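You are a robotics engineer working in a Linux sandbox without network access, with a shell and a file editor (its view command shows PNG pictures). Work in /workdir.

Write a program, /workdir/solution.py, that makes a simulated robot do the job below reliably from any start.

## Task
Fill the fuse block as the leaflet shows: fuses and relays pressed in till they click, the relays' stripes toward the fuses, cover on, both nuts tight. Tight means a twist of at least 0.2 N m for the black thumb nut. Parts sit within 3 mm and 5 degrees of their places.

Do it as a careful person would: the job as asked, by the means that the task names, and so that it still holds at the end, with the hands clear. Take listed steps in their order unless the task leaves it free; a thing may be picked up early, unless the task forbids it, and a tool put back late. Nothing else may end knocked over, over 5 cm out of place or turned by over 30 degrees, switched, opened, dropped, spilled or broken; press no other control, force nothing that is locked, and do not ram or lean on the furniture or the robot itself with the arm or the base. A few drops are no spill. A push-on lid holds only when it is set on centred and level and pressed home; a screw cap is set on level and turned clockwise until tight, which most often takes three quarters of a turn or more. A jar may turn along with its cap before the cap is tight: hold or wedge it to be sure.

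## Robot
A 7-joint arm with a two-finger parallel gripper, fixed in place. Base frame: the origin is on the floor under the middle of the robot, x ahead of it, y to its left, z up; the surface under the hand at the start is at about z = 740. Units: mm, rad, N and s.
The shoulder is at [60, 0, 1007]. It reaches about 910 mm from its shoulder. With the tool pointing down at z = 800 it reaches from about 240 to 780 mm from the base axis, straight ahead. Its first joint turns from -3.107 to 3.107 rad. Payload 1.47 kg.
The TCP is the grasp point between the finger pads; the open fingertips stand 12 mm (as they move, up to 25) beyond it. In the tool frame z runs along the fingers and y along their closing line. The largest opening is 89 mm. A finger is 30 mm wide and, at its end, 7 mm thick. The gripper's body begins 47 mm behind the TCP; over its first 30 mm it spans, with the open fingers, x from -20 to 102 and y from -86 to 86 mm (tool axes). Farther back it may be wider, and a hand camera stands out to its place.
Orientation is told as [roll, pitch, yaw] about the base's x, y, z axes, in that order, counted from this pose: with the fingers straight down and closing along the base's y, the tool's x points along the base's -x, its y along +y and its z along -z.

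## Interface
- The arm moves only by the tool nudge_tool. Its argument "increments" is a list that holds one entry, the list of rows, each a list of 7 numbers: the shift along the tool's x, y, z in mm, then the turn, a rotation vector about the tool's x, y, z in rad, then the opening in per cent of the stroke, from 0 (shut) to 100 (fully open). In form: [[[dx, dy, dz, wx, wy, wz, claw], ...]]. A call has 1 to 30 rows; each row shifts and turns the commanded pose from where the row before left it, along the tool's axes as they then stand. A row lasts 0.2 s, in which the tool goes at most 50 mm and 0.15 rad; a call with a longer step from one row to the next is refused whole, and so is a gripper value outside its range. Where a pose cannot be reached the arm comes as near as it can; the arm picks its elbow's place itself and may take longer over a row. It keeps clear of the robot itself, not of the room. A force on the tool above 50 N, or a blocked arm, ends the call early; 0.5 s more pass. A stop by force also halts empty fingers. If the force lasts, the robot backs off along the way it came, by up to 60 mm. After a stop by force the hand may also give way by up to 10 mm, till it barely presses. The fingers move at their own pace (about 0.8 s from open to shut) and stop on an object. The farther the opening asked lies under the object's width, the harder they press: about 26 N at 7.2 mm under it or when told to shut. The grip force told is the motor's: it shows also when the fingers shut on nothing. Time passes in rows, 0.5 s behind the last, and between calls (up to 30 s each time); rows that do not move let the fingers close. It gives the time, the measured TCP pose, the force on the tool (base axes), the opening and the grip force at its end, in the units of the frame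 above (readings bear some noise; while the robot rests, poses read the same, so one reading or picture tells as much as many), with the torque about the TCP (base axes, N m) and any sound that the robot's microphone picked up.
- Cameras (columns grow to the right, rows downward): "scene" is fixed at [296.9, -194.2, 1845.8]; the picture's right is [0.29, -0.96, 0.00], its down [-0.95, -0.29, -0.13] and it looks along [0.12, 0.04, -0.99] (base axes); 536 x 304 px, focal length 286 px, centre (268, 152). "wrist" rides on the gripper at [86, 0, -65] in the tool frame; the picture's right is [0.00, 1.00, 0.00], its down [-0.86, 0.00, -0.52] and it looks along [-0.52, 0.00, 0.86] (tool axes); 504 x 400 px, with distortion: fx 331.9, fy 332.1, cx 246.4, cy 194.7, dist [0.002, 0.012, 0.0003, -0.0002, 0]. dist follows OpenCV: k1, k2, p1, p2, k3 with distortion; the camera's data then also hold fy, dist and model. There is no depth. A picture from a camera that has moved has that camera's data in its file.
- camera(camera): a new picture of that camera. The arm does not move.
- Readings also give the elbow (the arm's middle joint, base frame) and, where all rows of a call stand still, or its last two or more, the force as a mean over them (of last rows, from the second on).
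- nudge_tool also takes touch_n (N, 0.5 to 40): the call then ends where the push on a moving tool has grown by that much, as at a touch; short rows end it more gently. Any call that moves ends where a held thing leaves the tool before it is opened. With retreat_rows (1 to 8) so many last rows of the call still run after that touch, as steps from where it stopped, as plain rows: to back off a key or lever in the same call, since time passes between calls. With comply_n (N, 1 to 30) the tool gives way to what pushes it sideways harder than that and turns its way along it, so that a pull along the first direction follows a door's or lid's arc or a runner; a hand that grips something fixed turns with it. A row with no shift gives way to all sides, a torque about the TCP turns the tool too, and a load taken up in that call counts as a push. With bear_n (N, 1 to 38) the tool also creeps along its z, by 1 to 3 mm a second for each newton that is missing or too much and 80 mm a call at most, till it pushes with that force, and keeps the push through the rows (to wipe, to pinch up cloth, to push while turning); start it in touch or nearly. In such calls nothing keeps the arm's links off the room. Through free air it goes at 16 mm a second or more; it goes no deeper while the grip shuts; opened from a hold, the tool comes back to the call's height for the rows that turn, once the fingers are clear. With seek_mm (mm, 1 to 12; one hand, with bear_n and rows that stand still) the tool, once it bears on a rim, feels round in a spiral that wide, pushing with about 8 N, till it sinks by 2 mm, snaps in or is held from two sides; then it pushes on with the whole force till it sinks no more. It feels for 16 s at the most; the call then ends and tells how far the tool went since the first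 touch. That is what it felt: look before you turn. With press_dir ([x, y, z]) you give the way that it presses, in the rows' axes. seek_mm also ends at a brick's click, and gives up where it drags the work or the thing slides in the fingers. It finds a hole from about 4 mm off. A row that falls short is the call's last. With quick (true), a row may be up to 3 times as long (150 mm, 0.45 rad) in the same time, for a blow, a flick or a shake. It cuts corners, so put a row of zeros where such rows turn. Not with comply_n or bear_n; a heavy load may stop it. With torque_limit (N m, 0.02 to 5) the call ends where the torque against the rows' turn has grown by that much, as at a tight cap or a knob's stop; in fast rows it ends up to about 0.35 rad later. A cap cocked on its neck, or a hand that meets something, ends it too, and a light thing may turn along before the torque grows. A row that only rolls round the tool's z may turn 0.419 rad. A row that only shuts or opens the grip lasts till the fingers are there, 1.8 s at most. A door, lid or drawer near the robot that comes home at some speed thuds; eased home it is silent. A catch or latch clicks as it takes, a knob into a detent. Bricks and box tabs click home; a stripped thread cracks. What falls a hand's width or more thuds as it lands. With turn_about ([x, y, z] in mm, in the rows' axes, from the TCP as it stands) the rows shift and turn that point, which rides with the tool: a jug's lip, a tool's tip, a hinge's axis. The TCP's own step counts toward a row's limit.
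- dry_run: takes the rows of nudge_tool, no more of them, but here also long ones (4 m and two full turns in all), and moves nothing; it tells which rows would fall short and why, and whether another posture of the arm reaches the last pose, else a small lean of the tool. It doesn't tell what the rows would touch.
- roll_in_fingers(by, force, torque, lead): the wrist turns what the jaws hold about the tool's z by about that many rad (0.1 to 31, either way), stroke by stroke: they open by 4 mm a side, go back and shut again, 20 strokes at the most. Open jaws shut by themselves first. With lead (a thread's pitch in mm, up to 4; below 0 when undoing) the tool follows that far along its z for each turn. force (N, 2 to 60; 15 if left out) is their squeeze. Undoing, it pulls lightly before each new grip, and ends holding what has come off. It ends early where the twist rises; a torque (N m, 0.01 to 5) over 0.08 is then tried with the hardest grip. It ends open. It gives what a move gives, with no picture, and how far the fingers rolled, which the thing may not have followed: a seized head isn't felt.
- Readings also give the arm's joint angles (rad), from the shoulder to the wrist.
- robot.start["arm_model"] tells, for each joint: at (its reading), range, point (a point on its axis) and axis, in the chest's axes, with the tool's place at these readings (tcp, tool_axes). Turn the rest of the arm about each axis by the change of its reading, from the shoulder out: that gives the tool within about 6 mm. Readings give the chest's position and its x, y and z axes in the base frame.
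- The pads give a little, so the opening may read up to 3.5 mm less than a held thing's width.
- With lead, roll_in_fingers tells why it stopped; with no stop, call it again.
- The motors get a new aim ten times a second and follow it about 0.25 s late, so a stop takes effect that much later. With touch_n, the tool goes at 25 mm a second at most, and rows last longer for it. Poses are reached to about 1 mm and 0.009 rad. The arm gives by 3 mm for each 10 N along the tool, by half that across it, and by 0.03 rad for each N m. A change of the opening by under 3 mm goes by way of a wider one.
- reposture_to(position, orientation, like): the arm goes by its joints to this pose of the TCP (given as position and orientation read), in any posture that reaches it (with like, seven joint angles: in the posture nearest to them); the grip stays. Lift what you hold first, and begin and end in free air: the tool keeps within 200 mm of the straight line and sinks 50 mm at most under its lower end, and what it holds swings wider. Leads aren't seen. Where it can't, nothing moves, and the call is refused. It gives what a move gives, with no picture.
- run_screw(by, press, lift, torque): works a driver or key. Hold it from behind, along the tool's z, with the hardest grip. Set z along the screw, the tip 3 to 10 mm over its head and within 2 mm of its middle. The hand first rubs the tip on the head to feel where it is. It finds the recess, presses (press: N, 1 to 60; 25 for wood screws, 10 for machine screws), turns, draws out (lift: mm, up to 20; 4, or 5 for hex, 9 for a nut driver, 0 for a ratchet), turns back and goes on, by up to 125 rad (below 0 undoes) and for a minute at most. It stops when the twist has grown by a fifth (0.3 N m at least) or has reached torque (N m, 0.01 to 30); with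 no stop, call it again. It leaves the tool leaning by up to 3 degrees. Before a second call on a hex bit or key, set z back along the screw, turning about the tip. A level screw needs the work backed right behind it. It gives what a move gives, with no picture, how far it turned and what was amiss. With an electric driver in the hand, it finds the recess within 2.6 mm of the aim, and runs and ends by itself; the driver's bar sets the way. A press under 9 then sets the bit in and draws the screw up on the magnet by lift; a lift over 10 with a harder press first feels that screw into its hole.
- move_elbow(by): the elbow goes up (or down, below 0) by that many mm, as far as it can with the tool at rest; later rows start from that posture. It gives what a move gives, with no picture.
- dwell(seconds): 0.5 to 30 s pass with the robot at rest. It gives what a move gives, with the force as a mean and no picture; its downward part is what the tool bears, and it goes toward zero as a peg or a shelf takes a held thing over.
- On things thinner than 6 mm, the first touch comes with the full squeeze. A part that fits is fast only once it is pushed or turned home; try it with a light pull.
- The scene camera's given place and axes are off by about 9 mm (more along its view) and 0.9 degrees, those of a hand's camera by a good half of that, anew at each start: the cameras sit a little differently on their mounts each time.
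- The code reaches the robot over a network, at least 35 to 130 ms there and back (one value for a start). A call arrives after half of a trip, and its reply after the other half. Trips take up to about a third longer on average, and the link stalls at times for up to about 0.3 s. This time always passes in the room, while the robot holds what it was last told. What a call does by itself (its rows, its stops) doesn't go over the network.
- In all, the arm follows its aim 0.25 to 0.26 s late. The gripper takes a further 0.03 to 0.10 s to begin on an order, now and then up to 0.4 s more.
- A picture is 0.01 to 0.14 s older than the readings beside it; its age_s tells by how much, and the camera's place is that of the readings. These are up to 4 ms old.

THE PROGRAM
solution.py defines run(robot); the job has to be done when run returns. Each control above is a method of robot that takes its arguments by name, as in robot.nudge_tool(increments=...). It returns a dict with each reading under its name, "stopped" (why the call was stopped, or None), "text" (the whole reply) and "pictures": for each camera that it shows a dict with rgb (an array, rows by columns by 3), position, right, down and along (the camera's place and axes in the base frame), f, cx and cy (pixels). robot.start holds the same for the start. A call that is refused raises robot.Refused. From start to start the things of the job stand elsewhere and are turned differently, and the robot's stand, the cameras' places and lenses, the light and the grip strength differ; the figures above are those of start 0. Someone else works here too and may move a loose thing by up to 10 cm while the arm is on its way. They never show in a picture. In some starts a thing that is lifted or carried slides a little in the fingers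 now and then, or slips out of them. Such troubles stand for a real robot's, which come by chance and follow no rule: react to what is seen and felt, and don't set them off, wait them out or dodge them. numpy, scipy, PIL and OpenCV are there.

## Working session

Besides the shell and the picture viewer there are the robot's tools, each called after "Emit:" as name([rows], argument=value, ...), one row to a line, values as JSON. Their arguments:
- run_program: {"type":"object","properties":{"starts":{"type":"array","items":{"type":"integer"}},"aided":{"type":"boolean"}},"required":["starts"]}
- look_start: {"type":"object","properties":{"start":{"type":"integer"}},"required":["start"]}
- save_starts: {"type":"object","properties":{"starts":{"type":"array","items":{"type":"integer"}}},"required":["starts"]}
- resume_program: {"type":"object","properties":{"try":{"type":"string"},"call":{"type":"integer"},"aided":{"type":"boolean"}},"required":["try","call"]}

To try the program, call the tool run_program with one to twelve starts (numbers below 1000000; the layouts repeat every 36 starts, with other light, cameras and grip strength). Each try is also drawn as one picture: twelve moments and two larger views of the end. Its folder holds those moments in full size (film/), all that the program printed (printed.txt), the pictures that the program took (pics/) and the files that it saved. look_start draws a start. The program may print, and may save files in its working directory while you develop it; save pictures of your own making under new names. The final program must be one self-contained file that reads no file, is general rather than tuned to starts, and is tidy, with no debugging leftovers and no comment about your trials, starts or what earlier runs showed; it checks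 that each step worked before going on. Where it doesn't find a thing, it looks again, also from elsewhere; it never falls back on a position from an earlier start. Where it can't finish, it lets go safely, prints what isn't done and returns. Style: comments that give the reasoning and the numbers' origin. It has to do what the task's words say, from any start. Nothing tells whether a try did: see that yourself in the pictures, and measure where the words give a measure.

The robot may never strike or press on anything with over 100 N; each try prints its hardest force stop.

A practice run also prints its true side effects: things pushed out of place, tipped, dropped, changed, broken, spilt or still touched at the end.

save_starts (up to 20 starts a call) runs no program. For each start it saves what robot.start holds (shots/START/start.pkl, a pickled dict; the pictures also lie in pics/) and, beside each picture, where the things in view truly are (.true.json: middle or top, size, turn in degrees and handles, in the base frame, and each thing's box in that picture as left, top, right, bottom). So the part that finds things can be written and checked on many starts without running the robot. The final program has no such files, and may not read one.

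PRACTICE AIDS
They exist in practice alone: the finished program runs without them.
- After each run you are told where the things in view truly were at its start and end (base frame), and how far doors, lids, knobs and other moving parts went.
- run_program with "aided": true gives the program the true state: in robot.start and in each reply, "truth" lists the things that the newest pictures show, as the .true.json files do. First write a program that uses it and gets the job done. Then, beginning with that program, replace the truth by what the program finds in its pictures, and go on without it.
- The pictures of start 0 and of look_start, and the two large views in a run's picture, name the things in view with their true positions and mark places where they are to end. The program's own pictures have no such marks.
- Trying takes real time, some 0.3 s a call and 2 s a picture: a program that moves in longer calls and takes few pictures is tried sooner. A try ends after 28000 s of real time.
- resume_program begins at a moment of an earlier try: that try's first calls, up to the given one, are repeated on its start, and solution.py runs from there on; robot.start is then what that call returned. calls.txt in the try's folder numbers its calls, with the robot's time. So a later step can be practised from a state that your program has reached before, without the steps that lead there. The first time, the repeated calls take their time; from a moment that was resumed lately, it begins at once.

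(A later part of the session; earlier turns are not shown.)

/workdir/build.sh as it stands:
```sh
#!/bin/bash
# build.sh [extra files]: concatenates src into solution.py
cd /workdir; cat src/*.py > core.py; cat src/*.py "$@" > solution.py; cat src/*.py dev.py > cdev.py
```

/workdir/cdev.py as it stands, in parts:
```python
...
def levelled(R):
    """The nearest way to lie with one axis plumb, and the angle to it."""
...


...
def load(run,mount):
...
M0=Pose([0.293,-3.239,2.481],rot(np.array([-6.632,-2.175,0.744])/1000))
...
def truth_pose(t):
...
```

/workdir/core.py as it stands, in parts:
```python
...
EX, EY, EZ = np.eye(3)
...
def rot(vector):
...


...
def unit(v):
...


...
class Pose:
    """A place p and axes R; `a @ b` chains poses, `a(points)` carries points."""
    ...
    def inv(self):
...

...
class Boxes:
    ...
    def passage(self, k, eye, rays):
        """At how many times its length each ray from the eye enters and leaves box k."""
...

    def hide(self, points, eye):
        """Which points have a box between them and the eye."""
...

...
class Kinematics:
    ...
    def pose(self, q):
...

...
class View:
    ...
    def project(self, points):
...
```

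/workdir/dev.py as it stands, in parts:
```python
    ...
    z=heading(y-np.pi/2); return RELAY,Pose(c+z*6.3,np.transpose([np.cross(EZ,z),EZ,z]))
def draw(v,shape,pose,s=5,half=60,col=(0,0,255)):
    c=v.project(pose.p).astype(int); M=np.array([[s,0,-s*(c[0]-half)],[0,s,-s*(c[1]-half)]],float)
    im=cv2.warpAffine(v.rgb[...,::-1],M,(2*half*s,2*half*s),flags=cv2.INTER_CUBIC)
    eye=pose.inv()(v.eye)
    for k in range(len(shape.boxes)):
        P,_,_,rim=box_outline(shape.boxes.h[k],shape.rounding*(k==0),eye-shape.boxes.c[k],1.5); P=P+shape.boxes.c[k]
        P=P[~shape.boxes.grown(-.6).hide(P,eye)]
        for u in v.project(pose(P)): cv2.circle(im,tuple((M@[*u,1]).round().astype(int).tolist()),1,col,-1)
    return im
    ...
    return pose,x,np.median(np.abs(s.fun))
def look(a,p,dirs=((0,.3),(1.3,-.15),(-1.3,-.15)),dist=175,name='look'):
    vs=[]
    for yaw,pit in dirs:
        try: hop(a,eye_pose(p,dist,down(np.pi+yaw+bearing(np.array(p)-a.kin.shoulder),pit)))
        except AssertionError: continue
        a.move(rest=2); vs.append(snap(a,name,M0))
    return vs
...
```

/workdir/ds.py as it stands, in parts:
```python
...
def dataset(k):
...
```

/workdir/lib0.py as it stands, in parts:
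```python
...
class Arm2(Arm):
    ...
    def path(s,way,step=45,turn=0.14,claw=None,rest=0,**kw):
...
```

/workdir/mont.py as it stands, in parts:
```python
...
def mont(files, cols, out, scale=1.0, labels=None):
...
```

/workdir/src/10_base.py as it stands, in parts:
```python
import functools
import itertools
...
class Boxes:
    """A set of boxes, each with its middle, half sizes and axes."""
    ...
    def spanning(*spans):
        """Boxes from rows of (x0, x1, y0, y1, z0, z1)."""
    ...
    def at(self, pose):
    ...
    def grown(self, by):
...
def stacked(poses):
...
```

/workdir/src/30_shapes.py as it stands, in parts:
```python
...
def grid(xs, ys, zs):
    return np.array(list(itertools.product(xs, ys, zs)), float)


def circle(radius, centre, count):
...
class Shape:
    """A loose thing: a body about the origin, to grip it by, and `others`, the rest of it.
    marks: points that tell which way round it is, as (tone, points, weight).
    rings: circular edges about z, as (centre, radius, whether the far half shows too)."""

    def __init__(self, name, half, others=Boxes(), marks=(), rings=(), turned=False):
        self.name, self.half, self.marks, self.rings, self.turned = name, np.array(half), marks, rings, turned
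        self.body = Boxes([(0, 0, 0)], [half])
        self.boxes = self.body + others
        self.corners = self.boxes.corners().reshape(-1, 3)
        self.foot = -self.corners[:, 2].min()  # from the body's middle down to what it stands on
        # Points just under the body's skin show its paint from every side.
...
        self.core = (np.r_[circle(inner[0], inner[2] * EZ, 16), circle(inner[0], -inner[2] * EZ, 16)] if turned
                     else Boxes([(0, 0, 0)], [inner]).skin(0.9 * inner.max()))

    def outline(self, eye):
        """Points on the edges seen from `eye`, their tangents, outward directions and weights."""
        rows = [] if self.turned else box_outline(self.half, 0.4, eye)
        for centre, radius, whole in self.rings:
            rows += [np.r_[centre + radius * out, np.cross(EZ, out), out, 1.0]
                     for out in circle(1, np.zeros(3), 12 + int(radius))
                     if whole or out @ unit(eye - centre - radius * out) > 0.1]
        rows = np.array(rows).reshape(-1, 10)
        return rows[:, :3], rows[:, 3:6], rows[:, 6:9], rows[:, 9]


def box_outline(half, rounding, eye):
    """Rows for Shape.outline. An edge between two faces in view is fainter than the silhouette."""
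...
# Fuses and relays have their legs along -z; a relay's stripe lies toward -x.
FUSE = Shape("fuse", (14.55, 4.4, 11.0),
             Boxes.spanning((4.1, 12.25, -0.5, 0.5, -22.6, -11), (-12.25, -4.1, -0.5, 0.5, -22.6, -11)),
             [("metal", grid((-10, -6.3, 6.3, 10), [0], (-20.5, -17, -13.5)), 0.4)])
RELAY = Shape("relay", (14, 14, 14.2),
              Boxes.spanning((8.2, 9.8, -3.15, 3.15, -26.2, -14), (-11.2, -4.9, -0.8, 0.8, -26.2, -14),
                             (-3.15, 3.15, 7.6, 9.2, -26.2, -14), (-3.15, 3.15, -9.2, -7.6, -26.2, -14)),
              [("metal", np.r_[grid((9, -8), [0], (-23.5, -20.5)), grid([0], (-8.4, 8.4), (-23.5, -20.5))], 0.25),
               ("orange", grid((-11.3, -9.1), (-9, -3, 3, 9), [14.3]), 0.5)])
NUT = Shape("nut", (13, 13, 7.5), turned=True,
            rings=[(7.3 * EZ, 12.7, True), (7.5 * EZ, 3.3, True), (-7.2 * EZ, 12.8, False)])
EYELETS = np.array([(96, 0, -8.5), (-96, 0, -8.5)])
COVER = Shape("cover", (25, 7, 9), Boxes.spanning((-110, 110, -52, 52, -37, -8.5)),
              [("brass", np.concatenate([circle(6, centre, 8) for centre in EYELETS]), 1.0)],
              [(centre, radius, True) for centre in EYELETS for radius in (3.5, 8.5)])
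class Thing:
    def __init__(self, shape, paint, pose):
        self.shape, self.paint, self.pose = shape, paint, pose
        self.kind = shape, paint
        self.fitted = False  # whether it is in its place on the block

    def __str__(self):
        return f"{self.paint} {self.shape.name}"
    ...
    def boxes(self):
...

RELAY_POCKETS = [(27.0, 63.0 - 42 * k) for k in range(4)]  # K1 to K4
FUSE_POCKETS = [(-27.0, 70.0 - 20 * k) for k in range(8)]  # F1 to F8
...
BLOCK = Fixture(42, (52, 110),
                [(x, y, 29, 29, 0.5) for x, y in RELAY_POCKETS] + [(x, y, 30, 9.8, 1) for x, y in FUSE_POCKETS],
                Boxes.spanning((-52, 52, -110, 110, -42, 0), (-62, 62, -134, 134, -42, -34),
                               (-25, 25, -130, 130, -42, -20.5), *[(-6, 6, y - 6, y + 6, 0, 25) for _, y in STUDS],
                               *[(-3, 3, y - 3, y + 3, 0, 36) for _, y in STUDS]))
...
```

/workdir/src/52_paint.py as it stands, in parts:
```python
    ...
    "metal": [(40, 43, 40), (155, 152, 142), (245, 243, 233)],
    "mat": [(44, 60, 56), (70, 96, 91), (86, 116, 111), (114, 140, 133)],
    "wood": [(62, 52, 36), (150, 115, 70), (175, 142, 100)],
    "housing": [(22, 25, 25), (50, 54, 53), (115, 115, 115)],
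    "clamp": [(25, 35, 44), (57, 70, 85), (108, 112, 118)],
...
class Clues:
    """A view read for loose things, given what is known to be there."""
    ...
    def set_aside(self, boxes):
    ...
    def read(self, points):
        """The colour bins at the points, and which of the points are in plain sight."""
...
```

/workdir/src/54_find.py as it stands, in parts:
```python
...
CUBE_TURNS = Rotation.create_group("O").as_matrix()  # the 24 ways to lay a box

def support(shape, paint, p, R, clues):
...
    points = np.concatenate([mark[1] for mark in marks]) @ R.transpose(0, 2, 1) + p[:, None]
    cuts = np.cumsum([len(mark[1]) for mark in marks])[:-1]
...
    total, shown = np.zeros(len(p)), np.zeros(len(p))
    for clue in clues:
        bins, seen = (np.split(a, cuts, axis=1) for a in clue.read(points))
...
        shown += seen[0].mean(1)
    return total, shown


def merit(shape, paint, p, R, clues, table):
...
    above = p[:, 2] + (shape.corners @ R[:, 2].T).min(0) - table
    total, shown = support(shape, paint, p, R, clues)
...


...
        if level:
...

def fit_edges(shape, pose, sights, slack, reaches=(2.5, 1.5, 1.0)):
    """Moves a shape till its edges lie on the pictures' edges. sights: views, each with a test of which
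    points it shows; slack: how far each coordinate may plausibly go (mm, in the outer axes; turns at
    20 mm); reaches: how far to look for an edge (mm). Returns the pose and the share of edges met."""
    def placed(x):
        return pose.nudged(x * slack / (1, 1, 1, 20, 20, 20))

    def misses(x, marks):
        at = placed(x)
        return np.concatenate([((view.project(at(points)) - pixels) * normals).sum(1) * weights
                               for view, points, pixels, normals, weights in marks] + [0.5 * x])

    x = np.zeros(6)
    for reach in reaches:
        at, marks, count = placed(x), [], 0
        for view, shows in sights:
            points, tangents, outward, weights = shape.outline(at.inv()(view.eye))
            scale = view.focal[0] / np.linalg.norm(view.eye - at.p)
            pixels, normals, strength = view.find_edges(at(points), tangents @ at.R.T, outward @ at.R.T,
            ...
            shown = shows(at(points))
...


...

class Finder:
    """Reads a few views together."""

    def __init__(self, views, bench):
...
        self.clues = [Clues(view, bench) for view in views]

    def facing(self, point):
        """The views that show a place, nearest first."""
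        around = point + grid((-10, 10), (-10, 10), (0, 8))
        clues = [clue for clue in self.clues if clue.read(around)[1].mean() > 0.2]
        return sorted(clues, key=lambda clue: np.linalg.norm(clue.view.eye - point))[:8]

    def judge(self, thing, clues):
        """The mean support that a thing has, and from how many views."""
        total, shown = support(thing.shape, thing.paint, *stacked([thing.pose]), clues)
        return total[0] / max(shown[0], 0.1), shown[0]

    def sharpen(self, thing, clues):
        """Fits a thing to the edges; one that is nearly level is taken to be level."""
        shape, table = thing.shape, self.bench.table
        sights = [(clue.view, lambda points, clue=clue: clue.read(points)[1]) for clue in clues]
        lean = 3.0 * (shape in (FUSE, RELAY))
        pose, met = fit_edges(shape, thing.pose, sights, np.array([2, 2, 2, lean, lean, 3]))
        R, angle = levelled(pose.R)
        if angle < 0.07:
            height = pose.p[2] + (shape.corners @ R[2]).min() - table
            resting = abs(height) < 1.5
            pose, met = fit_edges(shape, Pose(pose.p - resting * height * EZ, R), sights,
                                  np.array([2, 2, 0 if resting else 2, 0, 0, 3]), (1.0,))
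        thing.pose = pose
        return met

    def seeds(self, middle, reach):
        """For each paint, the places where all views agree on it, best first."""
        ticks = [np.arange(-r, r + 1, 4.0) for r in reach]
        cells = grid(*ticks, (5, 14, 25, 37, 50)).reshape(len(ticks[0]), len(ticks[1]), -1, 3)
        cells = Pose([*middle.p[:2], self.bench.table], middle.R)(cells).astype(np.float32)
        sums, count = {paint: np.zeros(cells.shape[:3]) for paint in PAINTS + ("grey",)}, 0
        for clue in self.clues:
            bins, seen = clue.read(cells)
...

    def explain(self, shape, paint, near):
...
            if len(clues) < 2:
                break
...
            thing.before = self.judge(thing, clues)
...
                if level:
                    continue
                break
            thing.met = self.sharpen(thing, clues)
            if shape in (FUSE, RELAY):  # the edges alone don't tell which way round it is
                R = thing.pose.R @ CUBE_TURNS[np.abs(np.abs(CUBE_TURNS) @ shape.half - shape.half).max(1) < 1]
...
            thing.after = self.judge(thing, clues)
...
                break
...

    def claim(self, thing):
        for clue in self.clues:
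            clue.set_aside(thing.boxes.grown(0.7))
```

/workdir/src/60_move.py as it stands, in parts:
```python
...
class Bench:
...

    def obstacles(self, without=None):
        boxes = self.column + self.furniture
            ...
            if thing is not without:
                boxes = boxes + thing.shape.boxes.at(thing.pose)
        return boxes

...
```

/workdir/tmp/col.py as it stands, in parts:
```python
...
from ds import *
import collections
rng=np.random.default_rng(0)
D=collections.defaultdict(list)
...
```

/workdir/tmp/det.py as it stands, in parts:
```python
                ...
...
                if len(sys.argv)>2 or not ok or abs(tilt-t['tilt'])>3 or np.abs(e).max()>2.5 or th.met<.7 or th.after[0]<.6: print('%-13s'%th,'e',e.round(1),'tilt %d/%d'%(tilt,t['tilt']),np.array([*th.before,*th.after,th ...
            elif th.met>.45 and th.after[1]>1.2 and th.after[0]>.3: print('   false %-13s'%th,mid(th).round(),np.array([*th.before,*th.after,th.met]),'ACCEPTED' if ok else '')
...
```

```bash
cd /workdir && python - <<'EOF'
s=open('src/52_paint.py').read()
s=s.replace('"mat": [(30, 42, 40),','"mat": [(44, 60, 56),')
open('src/52_paint.py','w').write(s)
s=open('src/30_shapes.py').read()
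s=s.replace("as (tone, points, weight, the way they face)","as (tone, points, weight)").replace(", 0.4, None)",", 0.4)").replace(", 0.25, None)",", 0.25)").replace(", 0.5, EZ)",", 0.5)").replace(", 1.0, None)",", 1.0)")
s=s.replace("inner = self.half - 0.9","inner = self.half - (1.5 if turned else 1.0)")
open('src/30_shapes.py','w').write(s)
s=open('src/54_find.py').read()
old=s[s.index("def support("):s.index("def fit_edges(")]
new='''def support(shape, paint, p, R, clues):
    """How well each of many poses fits the colours: their sum, in which a view that shows
    the whole body in its paint counts about 1, and the number of views that show the body."""
    marks = [(paint, shape.core, 1.0), *shape.marks]
    points = np.concatenate([mark[1] for mark in marks]) @ R.transpose(0, 2, 1) + p[:, None]
    cuts = np.cumsum([len(mark[1]) for mark in marks])[:-1]
    faces = 2 / shape.half / (1 / shape.half).sum()  # the faces' areas against the mean silhouette
    total, shown = np.zeros(len(p)), np.zeros(len(p))
    for clue in clues:
        bins, seen = (np.split(a, cuts, axis=1) for a in clue.read(points))
        eye = ((clue.view.eye - p)[:, None] @ R)[:, 0]
        odds = clue.odds[paint][bins[0]]
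        for (tone, places, weight), own, free in zip(shape.marks, bins[1:], seen[1:]):
            odds = np.maximum(odds, 0.6 * clue.odds[tone][bins[0]] - 0.3)  # a mark may be in front of the body
            enter, leave = shape.body.passage(0, places, eye[:, None] - places)
            total += weight * (clue.odds[tone][own] * (free & ((enter > leave) | (leave < 0)))).mean(1)
        # Of two poses that stay inside the paint, the one that covers more of it is the likelier.
        total += (odds * seen[0]).mean(1) * (1 if shape.turned else np.abs(unit(eye)) @ faces)
        shown += seen[0].mean(1)
    return total, shown


def merit(shape, paint, p, R, clues, table):
    """The support, bearing in mind that nothing reaches into the table and most things rest on it."""
    above = p[:, 2] + (shape.corners @ R[:, 2].T).min(0) - table
    total, shown = support(shape, paint, p, R, clues)
    return total + shown * (0.05 * np.minimum(above + 1, 0) - 0.005 * np.clip(above, 0, 12))


def best_pose(shape, paint, near, clues, table, level, random):
    """A random search for the pose of most merit, `level` on the table or anyhow. Each way
    to lie first finds its own place; then the better ones breed, by ever smaller steps."""
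    turns = CUBE_TURNS if shape in (FUSE, RELAY) else np.eye(3)[None]
    count = 144 if level else 480
    R = turns[np.arange(count) % len(turns)]
    R = rot(np.outer(np.linspace(0, np.pi, count), EZ) + (not level) * random.normal(0, 0.3, (count, 3))) @ R
    p, merits = np.tile(near, (count, 1)), np.full(count, -np.inf)
    new_p, new_R = p.copy(), R.copy()
    for step, spread in enumerate(np.geomspace(6, 0.4, 20 if level else 30)):
        if level:
            new_p[:, 2] = table - (shape.corners @ new_R[:, 2].T).min(0)
        new = merit(shape, paint, new_p, new_R, clues, table)
        better = new > merits
        p[better], R[better], merits[better] = new_p[better], new_R[better], new[better]
        if step > 6:
            order = np.argsort(-merits)
            best, worst = order[random.integers(0, int(count * spread / 12) + 2, count // 3)], order[-(count // 3):]
            p[worst], R[worst], merits[worst] = p[best], R[best], merits[best]
        shifts, twists = random.normal(0, spread, (2, count, 3)) * (random.random((2, count, 1)) < 0.75)
        new_p = p + 0.7 * shifts
        new_R = rot(1.3 * twists * (EZ if level else 1) / np.abs(shape.corners).max()) @ R
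        if step > 6:
            new_R[::4] = new_R[::4] @ turns[random.integers(0, len(turns), count // 4)]
    return Pose(p[merits.argmax()], R[merits.argmax()])


'''
s=s.replace(old,new)
old=s[s.index("    def explain("):s.index("    def claim(")]
new='''    def explain(self, shape, paint, near):
        """The thing of this kind that fits best at a place, with its grade, or None."""
        clues, table, found = self.facing(near), self.bench.table, []
        for level in (True, False, False, False)[:4 if shape in (FUSE, RELAY) else 1]:
            if len(clues) < 2:
                break
            thing = Thing(shape, paint, best_pose(shape, paint, near, clues, table, level, self.random))
            thing.before = self.judge(thing, clues)
            if thing.before[0] < 0.25:
                if level:
                    continue
                break
            thing.met = self.sharpen(thing, clues)
            if shape in (FUSE, RELAY):  # the edges alone don't tell which way round it is
                R = thing.pose.R @ CUBE_TURNS[np.abs(np.abs(CUBE_TURNS) @ shape.half - shape.half).max(1) < 1]
                thing.pose.R = R[merit(shape, paint, np.tile(thing.pose.p, (len(R), 1)), R, clues, table).argmax()]
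            thing.after = self.judge(thing, clues)
            found.append(thing)
            thing.tries = len(found)
            if thing.met > 0.8 and thing.after[0] > 0.5:
                break
        return max(found, key=lambda thing: thing.met + 0.5 * thing.after[0], default=None)

'''
s=s.replace(old,new)
s=s.replace("        self.bench = bench\n        self.clues","        self.bench, self.random = bench, np.random.default_rng(len(views))\n        self.clues")
open('src/54_find.py','w').write(s)
EOF
./build.sh; sed -i "s/th.after\[0\]<.65/th.after[0]<.6/;s/np.abs(e).max()>2/np.abs(e).max()>2.5/; s/ok=th.after\[0\]>.5/ok=th.after[0]>.4 and th.after[1]>1.5/" tmp/det.py; python tmp/det.py "list(RUNS)"
```

```text
== 2 {'green': 2, 'yellow': 4, 'red': 1, 'orange': 9, 'blue': 2, 'black': 27, 'white': 13, 'grey': 14} 0.9
   false black relay   [526. 467. 768.] [0.38 1.21 0.32 1.21 0.61] 
   false white relay   [ -4. 427. 780.] [1.17 1.09 1.02 1.27 0.56] 
yellow fuse   e [-1.5  0.3 -0. ] tilt 95/99 [1.04 6.79 0.97 6.75 0.85] 
orange fuse   e [-1.2  0.3  0.4] tilt 0/0 [0.62 7.08 0.54 7.08 0.89] 
black nut     e [-1.2 -0.2  1. ] tilt 0/0 [0.7  3.   0.56 3.   0.77] 
missing [] 37.2
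== 0 {'green': 2, 'yellow': 4, 'red': 1, 'orange': 4, 'blue': 2, 'black': 25, 'white': 26, 'grey': 15} 0.8
black nut     e [0.8 0.6 1.1] tilt 0/0 [0.58 5.19 0.51 5.22 0.8 ] 
black nut     e [0.5 0.7 1.1] tilt 0/0 [0.64 3.16 0.57 3.16 0.78] 
missing [] 39.4
== 4 {'green': 2, 'yellow': 4, 'red': 1, 'orange': 5, 'blue': 4, 'black': 21, 'white': 27, 'grey': 17} 0.7
yellow fuse   e [-1.5 -0.5  0.9] tilt 86/90 [1.2  7.04 1.2  6.92 0.79] 
orange fuse   e [-0.4  0.4  0.4] tilt 85/90 [1.05 4.29 0.99 4.25 0.8 ] 
black nut     e [-1.2 -0.7  0.9] tilt 0/0 [0.5  7.   0.44 7.03 0.76] 
black nut     e [-1.  -0.4  0.9] tilt 0/0 [0.59 6.91 0.52 6.84 0.77] 
missing [] 47.7
== 7 {'green': 2, 'yellow': 3, 'red': 1, 'orange': 8, 'blue': 2, 'black': 20, 'white': 16, 'grey': 17} 0.8
   false white relay   [493.  66. 785.] [1.13 1.04 0.85 1.25 0.48] 
orange fuse   e [-0.2  1.   0.6] tilt 0/1 [0.56 6.25 0.54 5.33 0.81] 
black nut     e [0.6 1.8 0.9] tilt 0/0 [0.56 5.53 0.49 5.5  0.68] 
black nut     e [0.3 2.3 0.9] tilt 0/0 [0.43 3.   0.3  3.   0.65] REJECTED
missing [] 37.5
== 14 {'green': 2, 'yellow': 4, 'red': 1, 'orange': 3, 'blue': 2, 'black': 19, 'white': 15, 'grey': 13} 0.9
black relay   e [0.4 0.5 0.3] tilt 0/0 [0.69 3.62 0.56 3.62 0.89] 
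   false white relay   [ 692. -178.  761.] [1.   6.66 0.97 6.66 0.7 ] ACCEPTED
black nut     e [-0.2  0.9  0.6] tilt 0/0 [0.61 4.19 0.56 4.22 0.77] 
black nut     e [0.  0.7 0.6] tilt 0/0 [0.58 4.91 0.48 4.91 0.76] 
missing [('white relay', [689.0, -183.0, 754.0], 90)] 42.2
== 15 {'green': 2, 'yellow': 2, 'red': 1, 'orange': 21, 'blue': 3, 'black': 23, 'white': 17, 'grey': 18} 0.8
   false white relay   [ 549. -513.  795.] [0.77 1.39 0.47 1.46 0.45] 
black nut     e [ 1.2 -0.4  0.9] tilt 0/0 [0.61 7.69 0.58 7.69 0.83] 
black nut     e [ 0.3 -0.6  0.9] tilt 0/0 [0.6  3.25 0.49 3.25 0.73] 
missing [] 36.7
== 16 {'green': 2, 'yellow': 3, 'red': 1, 'orange': 4, 'blue': 2, 'black': 30, 'white': 20, 'grey': 14} 0.9
   false black relay   [ 588. -176.  769.] [0.4  1.25 0.32 1.25 0.51] 
yellow fuse   e [-1.7  0.1  0.8] tilt 85/90 [1.21 7.08 1.14 7.08 0.83] 
black nut     e [-1.4  0.3  1. ] tilt 0/0 [0.55 7.41 0.48 7.5  0.77] 
missing [] 40.0
== 26 {'green': 2, 'yellow': 3, 'red': 1, 'orange': 14, 'blue': 2, 'black': 19, 'white': 23, 'grey': 13} 0.8
orange fuse   e [ 1.8 -0.   1. ] tilt 86/90 [1.11 6.83 1.16 6.75 0.9 ] 
black nut     e [ 1.4 -0.4  1.1] tilt 0/0 [0.51 6.38 0.47 6.25 0.77] 
black nut     e [ 1.6 -0.6  1.1] tilt 0/0 [0.6  5.84 0.53 5.88 0.82] 
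missing [] 39.4
== 30 {'green': 2, 'yellow': 4, 'red': 1, 'orange': 7, 'blue': 2, 'black': 16, 'white': 18, 'grey': 14} 0.8
   false black relay   [ 590. -285.  769.] [0.49 1.38 0.33 1.25 0.64] 
black nut     e [-1.2 -0.6  1. ] tilt 0/0 [0.48 5.81 0.42 5.78 0.79] 
black nut     e [-0.7 -1.   1. ] tilt 0/0 [0.47 2.88 0.36 2.81 0.76] REJECTED
missing [] 38.1
== 34 {'green': 2, 'yellow': 4, 'red': 1, 'orange': 16, 'blue': 2, 'black': 25, 'white': 15, 'grey': 16} 0.7
black relay   e [ 5.1 -3.8  2.2] tilt 152/0 [0.28 5.38 0.22 5.29 0.33] REJECTED
black relay   e [0.7 1.3 0.8] tilt 0/0 [0.62 5.55 0.57 5.59 0.88] 
   false black relay   [575.  56. 767.] [0.76 3.98 0.67 4.12 0.48] 
   false black relay   [641. 240. 768.] [0.35 1.23 0.32 1.23 0.59] 
   false black relay   [ 561. -449.  805.] [0.82 1.34 0.62 1.39 0.66] 
   false white relay   [ 593. -460.  800.] [0.5  1.45 0.38 1.48 0.45] 
black nut     e [0.7 0.4 1.1] tilt 0/0 [0.6  8.   0.56 8.   0.78] 
black nut     e [0.7 0.8 1.1] tilt 0/0 [0.66 6.41 0.59 6.41 0.78] 
missing [] 37.1
== 35 {'green': 2, 'yellow': 4, 'red': 1, 'orange': 8, 'blue': 2, 'black': 19, 'white': 26, 'grey': 14} 0.7
   false yellow fuse   [648. 277. 762.] [0.68 2.   0.4  2.   0.52] 
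black nut     e [ 1.2 -0.1  0.9] tilt 0/0 [0.55 5.34 0.44 5.28 0.82] 
black nut     e [ 0.9 -0.2  0.9] tilt 0/0 [0.48 2.   0.39 2.   0.84] REJECTED
missing [] 35.2
```

```bash
cd /workdir
python - <<'EOF'
s=open('dev.py').read()
old=s[s.index("def draw("):s.index("def look(")]
new='''def draw(v,shape,pose,size=240,mm=70,col=(0,0,255)):
    u=v.project(pose.p); s=np.linalg.norm(v.eye-pose.p)/332*size/mm; M=np.array([[s,0,size/2-s*u[0]],[0,s,size/2-s*u[1]]],float)
    im=cv2.warpAffine(v.rgb[...,::-1],M,(size,size),flags=cv2.INTER_CUBIC)
    dot=lambda P,c: [cv2.circle(im,tuple((M@[*w,1]).round().astype(int).tolist()),1,c,-1) for w in v.project(pose(P))]
    eye=pose.inv()(v.eye); dot(shape.outline(eye)[0],col)
    for tone,P,_ in shape.marks: dot(P[~shape.body.hide(P,eye)],(255,0,255) if tone=='metal' else (0,255,0))
    return im
'''
s=s.replace(old,new); open('dev.py','w').write(s)
EOF
./build.sh; cat > tmp/dr.py <<'EOF'
import sys; sys.path.insert(0,'/workdir')
from ds import *
from mont import mont
ims=[];lab=[]
for k,nm,i in eval(sys.argv[1]):
    b,v,n,tr,st=dataset(k); F=Finder(v[n-10:],b)
    c0=np.array([t for t in tr if nm in t['name']][i]['centre'])
    sh={'relay':RELAY,'fuse':FUSE,'nut':NUT,'cover':COVER}[nm.split()[-1]]
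    th=F.explain(sh,nm.split()[0],c0); print(th,th.after,th.met,th.tries)
    for c in F.facing(c0)[:7]: ims.append(draw(c.view,sh,th.pose))
    while len(ims)%7: ims.append(ims[-1]*0)
mont(ims,7,'tmp/m.png',1.0)
EOF
python tmp/dr.py "[(14,'white relay',0),(7,'black thumb nut',0),(4,'yellow blade fuse',0),(30,'blue relay',0),(16,'blue blade fuse',0)]"
```

```text
white relay (np.float64(0.9806808030978795), np.float64(6.642857142857143)) 0.6831345826235093 3
black nut (np.float64(0.26549531353844535), np.float64(3.375)) 0.6335403726708074 1
yellow fuse (np.float64(1.1709095032893018), np.float64(7.208333333333334)) 0.7952941176470588 1
blue relay (np.float64(0.7929082037174441), np.float64(6.053571428571429)) 0.845841784989858 2
blue fuse (np.float64(0.9540729859244074), np.float64(5.916666666666667)) 0.8048048048048048 4
```

View /workdir/tmp/m.png

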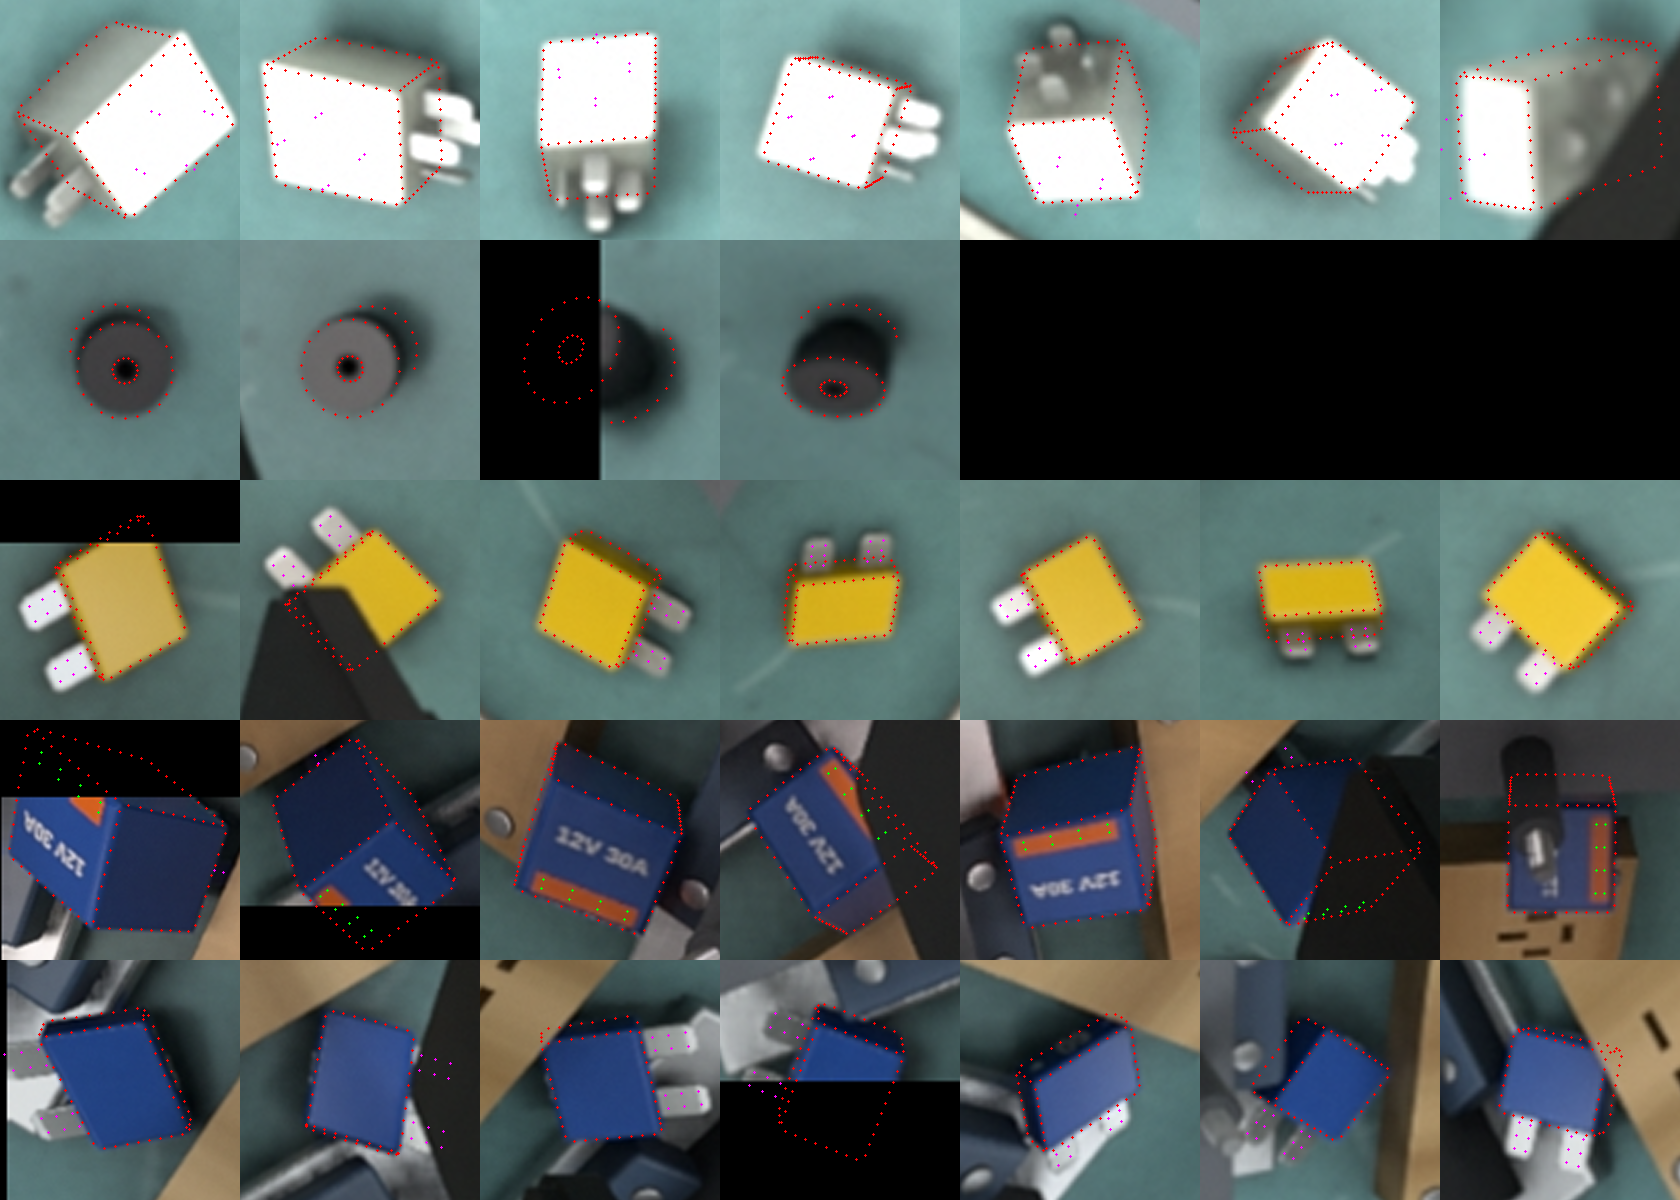

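```bash
cd /workdir && python - <<'EOF'
from cdev import *
from mont import mont
L=load('runs/008_start0',M0); L2=load('runs/013_start0',M0)
ims=[]
for l in L[24:28]:
    v=l[1]; v.rgb=(255*(v.rgb/255.)**.5).astype(np.uint8); ims.append(draw(v,NUT,Pose((402.7,-80.2,748.4)),400,45))
for l in L2[8:10]: ims.append(cv2.resize((255*(l[1].rgb/255.)**.5).astype(np.uint8)[190:390,146:346,::-1],(400,400),interpolation=cv2.INTER_CUBIC))
mont(ims,3,'tmp/m.png',1.0)
EOF
cat > tmp/dims.py <<'EOF'
import sys; sys.path.insert(0,'/workdir')
from ds import *
import cdev
cases={FUSE:[],RELAY:[]}
for k in (2,0,4,7,14,26,30,35):
    b,v,n,tr,st=dataset(k); F=Finder(v[n-10:],b)
    for t in tr:
        nm=t['name']
        if ('fuse' in nm and t['tilt']==90 or 'relay' in nm and t['tilt']==0) and t['foot_top_z'][0]==740:
            sh,p=truth_pose(t); th=Thing(sh,nm.split()[0],p); cl=F.facing(p.p)[:5]
            if len(cl)>3 and F.sharpen(th,cl)>.7: cases[sh].append((th,[(c.view,lambda P,c=c:c.read(P)[1]) for c in cl],b.table,t))
orig=cdev.box_outline
for sh,H in ((FUSE,[(14.55,4.4,11),(14.3,4.4,10.8),(14.6,4.45,10.9)]),(RELAY,[(14,14,14.2),(13.8,13.8,14),(14,14,14)])):
    for h in H:
        for r in (.4,1.,1.6):
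            cdev.box_outline=lambda half,_,eye: orig(np.array(h),r,eye)
            o=[]
            for th,s,table,t in cases[sh][::2]:
                p,met=fit_edges(sh,th.pose,s,np.array([2,2,2,3,3,3.]),(1.5,1.0)); o.append((met,np.degrees(levelled(p.R)[1]),p.p[2]-table))
            print(sh.name,h,r,np.mean(o,0),np.std(o,0)[2].round(2))
EOF
python tmp/dims.py
```

```text
fuse (14.55, 4.4, 11) 0.4 [0.86 1.7  4.68] 0.39
fuse (14.55, 4.4, 11) 1.0 [0.85 2.48 4.77] 0.43
fuse (14.55, 4.4, 11) 1.6 [0.83 3.59 4.85] 0.52
fuse (14.3, 4.4, 10.8) 0.4 [0.84 2.52 4.73] 0.46
fuse (14.3, 4.4, 10.8) 1.0 [0.81 3.65 4.82] 0.54
fuse (14.3, 4.4, 10.8) 1.6 [0.77 4.61 4.92] 0.61
fuse (14.6, 4.45, 10.9) 0.4 [0.86 1.69 4.68] 0.4
fuse (14.6, 4.45, 10.9) 1.0 [0.84 2.51 4.74] 0.46
fuse (14.6, 4.45, 10.9) 1.6 [0.82 3.66 4.84] 0.52
relay (14, 14, 14.2) 0.4 [ 0.89  0.84 26.48] 0.21
relay (14, 14, 14.2) 1.0 [ 0.9   0.67 26.57] 0.17
relay (14, 14, 14.2) 1.6 [ 0.88  1.09 26.66] 0.23
relay (13.8, 13.8, 14) 0.4 [ 0.91  0.89 26.61] 0.18
relay (13.8, 13.8, 14) 1.0 [ 0.86  1.34 26.75] 0.28
relay (13.8, 13.8, 14) 1.6 [ 0.81  1.84 26.72] 0.55
relay (14, 14, 14) 0.4 [ 0.89  0.82 26.53] 0.2
relay (14, 14, 14) 1.0 [ 0.9   0.75 26.64] 0.2
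relay (14, 14, 14) 1.6 [ 0.85  1.2  26.75] 0.36
```

View /workdir/tmp/m.png

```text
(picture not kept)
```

```bash
cd /workdir && python - <<'EOF'
s=open('src/30_shapes.py').read()
s=s.replace("def __init__(self, name, half, others=Boxes(), marks=(), rings=(), turned=False):\n        self.name, self.half, self.marks, self.rings, self.turned = name, np.array(half), marks, rings, turned",
"def __init__(self, name, half, rounding, others, marks=(), rings=()):\n        self.name, self.half, self.rounding, self.marks, self.rings = name, np.array(half), rounding, marks, rings\n        self.turned = rounding is None  # a cylinder about z")
s=s.replace("inner = self.half - (1.5 if turned else 1.0)","inner = self.half - 1.0").replace("16)] if turned\n","16)] if self.turned\n")
s=s.replace("box_outline(self.half, 0.4, eye)","box_outline(self.half, self.rounding, eye)")
s=s.replace('(14.55, 4.4, 11.0),\n','(14.55, 4.4, 11.0), 0.1,\n').replace('(14, 14, 14.2),\n','(14, 14, 14.2), 0.9,\n').replace('(25, 7, 9), Boxes','(25, 7, 9), 1.0, Boxes')
s=s.replace('''NUT = Shape("nut", (13, 13, 7.5), turned=True,
            rings=[(7.3 * EZ, 12.7, True), (7.5 * EZ, 3.3, True), (-7.2 * EZ, 12.8, False)])''','''NUT = Shape("nut", (12.8, 12.8, 5), None, Boxes.spanning((-7, 7, -7, 7, -10, -5)),
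            rings=[(5 * EZ, 12.5, True), (5 * EZ, 3.2, True), (-5 * EZ, 12.6, False)])''')
s=s.replace("-26.2, -14","-26.6, -14")
s=s.replace("        self.fitted = False  # whether it is in its place on the block\n","        self.fitted = False  # whether it is in its place on the block\n        self.grade = 0.0  # the share of its edges that the pictures confirmed\n")
s=s.replace('''RELAY_POCKETS =''','''# The leaflet: K1 to K4 and F1 to F8.
RELAY_PAINTS = ("black", "blue", "black", "white")
FUSE_PAINTS = ("green", "yellow", "red", "orange", "blue", "yellow", "orange", "green")
KIT = collections.Counter([(RELAY, paint) for paint in RELAY_PAINTS] + [(FUSE, paint) for paint in FUSE_PAINTS]
                          + [(COVER, "grey"), (NUT, "black"), (NUT, "black")])

RELAY_POCKETS =''')
open('src/30_shapes.py','w').write(s)
s=open('src/10_base.py').read()
s=s.replace("import functools","import collections\nimport functools"); open('src/10_base.py','w').write(s)
s=open('src/52_paint.py').read()
s=s.replace('"housing": [(22, 25, 25),','"housing": [(9, 11, 11), (22, 25, 25),')
open('src/52_paint.py','w').write(s)

s=open('src/54_find.py').read()
s=s.replace('''            total += weight * (clue.odds[tone][own] * (free & ((enter > leave) | (leave < 0)))).mean(1)
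''','''            # Seen against the body, a mark only counts as far as it differs from the paint.
            telling = clue.odds[tone][own] - (enter < leave) * np.maximum(clue.odds[paint][own], 0)
            total += weight * (np.maximum(telling, -1) * (free & ((enter > leave) | (leave < 0)))).mean(1)
''')
s=s[:s.index("class Finder:")]+'''class Finder:
    """Reads a few views together, and brings the bench's list of things up to date."""

    def __init__(self, views, bench):
        self.bench, self.random = bench, np.random.default_rng(len(views))
        self.clues = [Clues(view, bench) for view in views]

    def facing(self, point):
        """The views that show a place, nearest first."""
        around = point + grid((-10, 10), (-10, 10), (0, 8))
        clues = [clue for clue in self.clues if clue.read(around)[1].mean() > 0.2]
        return sorted(clues, key=lambda clue: np.linalg.norm(clue.view.eye - point))[:7]

    def judge(self, thing):
        """The mean support that a thing has, and from how many views."""
        total, shown = support(thing.shape, thing.paint, *stacked([thing.pose]), self.facing(thing.pose.p))
        return total[0] / max(shown[0], 0.1), shown[0]

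    def sharpen(self, thing, clues):
        """Fits a thing to the edges. It is taken to lie level if that fits about as well."""
        shape, table = thing.shape, self.bench.table
        sights = [(clue.view, lambda points, clue=clue: clue.read(points)[1]) for clue in clues]
        lean = 3.0 * (shape in (FUSE, RELAY))
        thing.pose, thing.grade = fit_edges(shape, thing.pose, sights, np.array([2, 2, 2, lean, lean, 3]))
        R, angle = levelled(thing.pose.R)
        if angle < 0.12:
            height = thing.pose.p[2] + (shape.corners @ R[2]).min() - table
            resting = abs(height) < 1.5
            pose, grade = fit_edges(shape, Pose(thing.pose.p - resting * height * EZ, R), sights,
                                    np.array([2, 2, 0 if resting else 2, 0, 0, 3]), (1.0,))
            if grade > thing.grade - 0.05 or angle < 0.04:
                thing.pose, thing.grade = pose, grade
        if lean:  # the edges alone don't tell which way round it is
            R = thing.pose.R @ CUBE_TURNS[np.abs(np.abs(CUBE_TURNS) @ shape.half - shape.half).max(1) < 1]
            thing.pose.R = R[merit(shape, thing.paint, np.tile(thing.pose.p, (len(R), 1)), R, clues, table).argmax()]

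    def explain(self, shape, paint, near, tries, guess=None):
        """The thing of this kind that fits best at a place, or None. True fits meet
        0.7 or more of the edges, false ones 0.6 at most or they lack the colour."""
        clues, found = self.facing(near), []
        for attempt in range(-(guess is not None), tries if shape in (FUSE, RELAY) else 1):
            if len(clues) < 2:
                break
            thing = Thing(shape, paint, guess if attempt < 0 else best_pose(
                shape, paint, near, clues, self.bench.table, attempt == 0, self.random))
            if self.judge(thing)[0] < 0.25:
                if attempt > 0:
                    break
                continue
            self.sharpen(thing, clues)
            backing, shown = self.judge(thing)
            if thing.grade > 0.62 and backing > 0.42 and shown > 1.3 + 0.4 * (len(self.clues) > 4):
                found.append((thing.grade + 0.5 * backing, thing))
                if thing.grade > 0.78:
                    break
        return max(found, key=lambda entry: entry[0], default=(0, None))[1]

    def votes(self, cells, tones):
        """For each tone, how far the views agree on it at each cell."""
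        sums, count = np.zeros((len(tones),) + cells.shape[:-1]), 0
        for clue in self.clues:
            bins, seen = clue.read(cells)
            count = count + seen
            for tone, total in zip(tones, sums):
                total[seen] += clue.odds[tone][bins[seen]]
        return np.where(count > 1, sums / (count + 0.3), -0.3)

    def seeds(self, cells):
        """For each paint, the middles of small patches of it, best first."""
        seeds, paints = {}, {paint for _, paint in KIT}
        for paint, vote in zip(paints, self.votes(cells, paints)):
            near, wide = gaussian_filter(vote, (1, 1, 0)), gaussian_filter(vote, (6, 6, 0))
            score = near - 0.7 * wide
            peak = (near > 0.1) & (near > wide + 0.4) & (score == maximum_filter(score, (7, 7, 9)))
            seeds[paint] = cells[peak][np.argsort(-score[peak])]
        return seeds

    def claim(self, thing):
        for clue in self.clues:
            clue.set_aside(thing.boxes.grown(0.7))

    def update(self, middle, reach, focus=None):
        """Forgets the things that are no longer where they were, fits the one in `focus` anew and
        searches a rectangle of the table for others. Returns the things that were placed now."""
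        bench, fresh = self.bench, []
        for thing in [thing for thing in bench.things if thing is not focus]:
            backing, shown = (1, 0) if thing.fitted else self.judge(thing)
            if shown > 0.8 and backing < 0.15:
                bench.things.remove(thing)
            else:
                self.claim(thing)

        def add(thing):
            if thing:
                fresh.append(thing)
                bench.things.append(thing)
                self.claim(thing)

        if focus in bench.things:
            bench.things.remove(focus)
            add(self.explain(*focus.kind, focus.pose.p, 4, focus.pose))
        cells = bench.cells(middle, reach, (5, 14, 25, 37, 50))
        seeds = self.seeds(cells)
        for kind, count in KIT.items():  # large things first, so that no small one is seen in them
            for seed in seeds[kind[1]]:
                short = len(bench.loose(kind, fitted=True)) < count
                if self.votes(seed + grid((-3, 3), (-3, 3), [0]), [kind[1]]).mean() > 0:
                    add(self.explain(*kind, seed, 4 if short else 1))
            # One too many: the one that was not seen now has been moved here.
            for thing in sorted(bench.loose(kind), key=lambda thing: (thing in fresh, thing.grade)):
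                if len(bench.loose(kind, fitted=True)) > count:
                    bench.things.remove(thing)
        return [thing for thing in fresh if thing in bench.things]


'''
open('src/54_find.py','w').write(s)
s=open('src/60_move.py').read()
s=s.replace('''    def obstacles(self''','''    def loose(self, kind, fitted=False):
        return [thing for thing in self.things if thing.kind == kind and (fitted or not thing.fitted)]

    def cells(self, middle, reach, heights, spacing=4.0):
        """A grid over a rectangle of the table that is square with the block."""
        ticks = [np.arange(-r, r + 1, spacing) for r in reach]
        frame = Pose([*middle[:2], self.table], self.fixtures[BLOCK].R)
        return frame(grid(*ticks, heights)).reshape(len(ticks[0]), len(ticks[1]), -1, 3)

    def obstacles(self''').replace("thing.shape.boxes.at(thing.pose)","thing.boxes")
open('src/60_move.py','w').write(s)
s=open('src/30_shapes.py').read()
s=s.replace("return np.array(list(itertools.product(xs, ys, zs)), float)",'return np.stack(np.meshgrid(xs, ys, zs, indexing="ij"), -1).reshape(-1, 3).astype(float)')
open('src/30_shapes.py','w').write(s)
EOF
./build.sh; cat > tmp/det.py <<'EOF'
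import sys; sys.path.insert(0,'/workdir')
from ds import *
def mid(t):
    c=t.shape.corners; return t.pose((c.min(0)+c.max(0))/2)
for k in eval(sys.argv[1]):
    b,v,n,tr,st=dataset(k); t0=time.time()
    F=Finder(v[n-10:],b); B=b.fixtures[BLOCK]
    F.update(B((-60,-50,0)),(290,580)); t1=time.time()
    left=[t for t in tr if t['name'].split()[-1] in('fuse','relay','nut','cover')]
    F=Finder(v[n-10:],b); out=[]
    for th in b.things:
        sh,paint=th.kind; j=F.judge(th)
        m=[t for t in left if t['name'].endswith(sh.name) and (t['name'].startswith(paint) or sh is COVER) and np.linalg.norm(mid(th)-t['centre'])<8]
        if m:
            left.remove(m[0]); t=m[0]; e=mid(th)-t['centre']; tilt=np.degrees(np.arccos(np.clip(th.pose.R[2,2],-1,1)))
            if len(sys.argv)>2 or abs(tilt-t['tilt'])>3 or np.abs(e).max()>2.5 or th.grade<.72 or j[0]<.55: out.append('  %-13s e%s tilt %d/%d %s'%(th,e.round(1),tilt,t['tilt'],np.array([*j,th.grade])))
        else: out.append('   FALSE %-13s %s %s'%(th,mid(th).round(),np.array([*j,th.grade])))
    print(k,'missing',[(t['name'],t['centre'],t['tilt']) for t in left],round(t1-t0,1),*out,sep='\n' if 0 else ' ')
    pickle.dump([(t.shape.name,t.paint,t.pose.p,t.pose.R) for t in b.things],open(f'tmp/things{k}.pkl','wb'))
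EOF
python tmp/det.py "list(RUNS)"
```

```text
2 missing [] 10.3   orange fuse   e[-1.2  0.3  0.3] tilt 0/0 [0.54 7.   0.87]
0 missing [] 14.9
4 missing [] 11.4   green fuse    e[-1.1 -0.2  0.8] tilt 90/90 [1.25 5.67 0.71]
7 missing [] 16.9   orange fuse   e[-0.3  0.9  0.4] tilt 0/1 [0.55 4.62 0.8 ]   black nut     e[0.4 2.1 0.9] tilt 0/0 [0.43 3.   0.84]
14 missing [('white relay', [689.0, -183.0, 754.0], 90)] 30.7
15 missing [] 9.7
16 missing [] 9.5
26 missing [] 10.2
30 missing [('black thumb nut', [363.0, 91.0, 747.0], 0)] 8.9
34 missing [('black relay', [572.0, 52.0, 768.0], 0)] 23.5
35 missing [('black thumb nut', [409.0, 254.0, 747.0], 0)] 11.9
```

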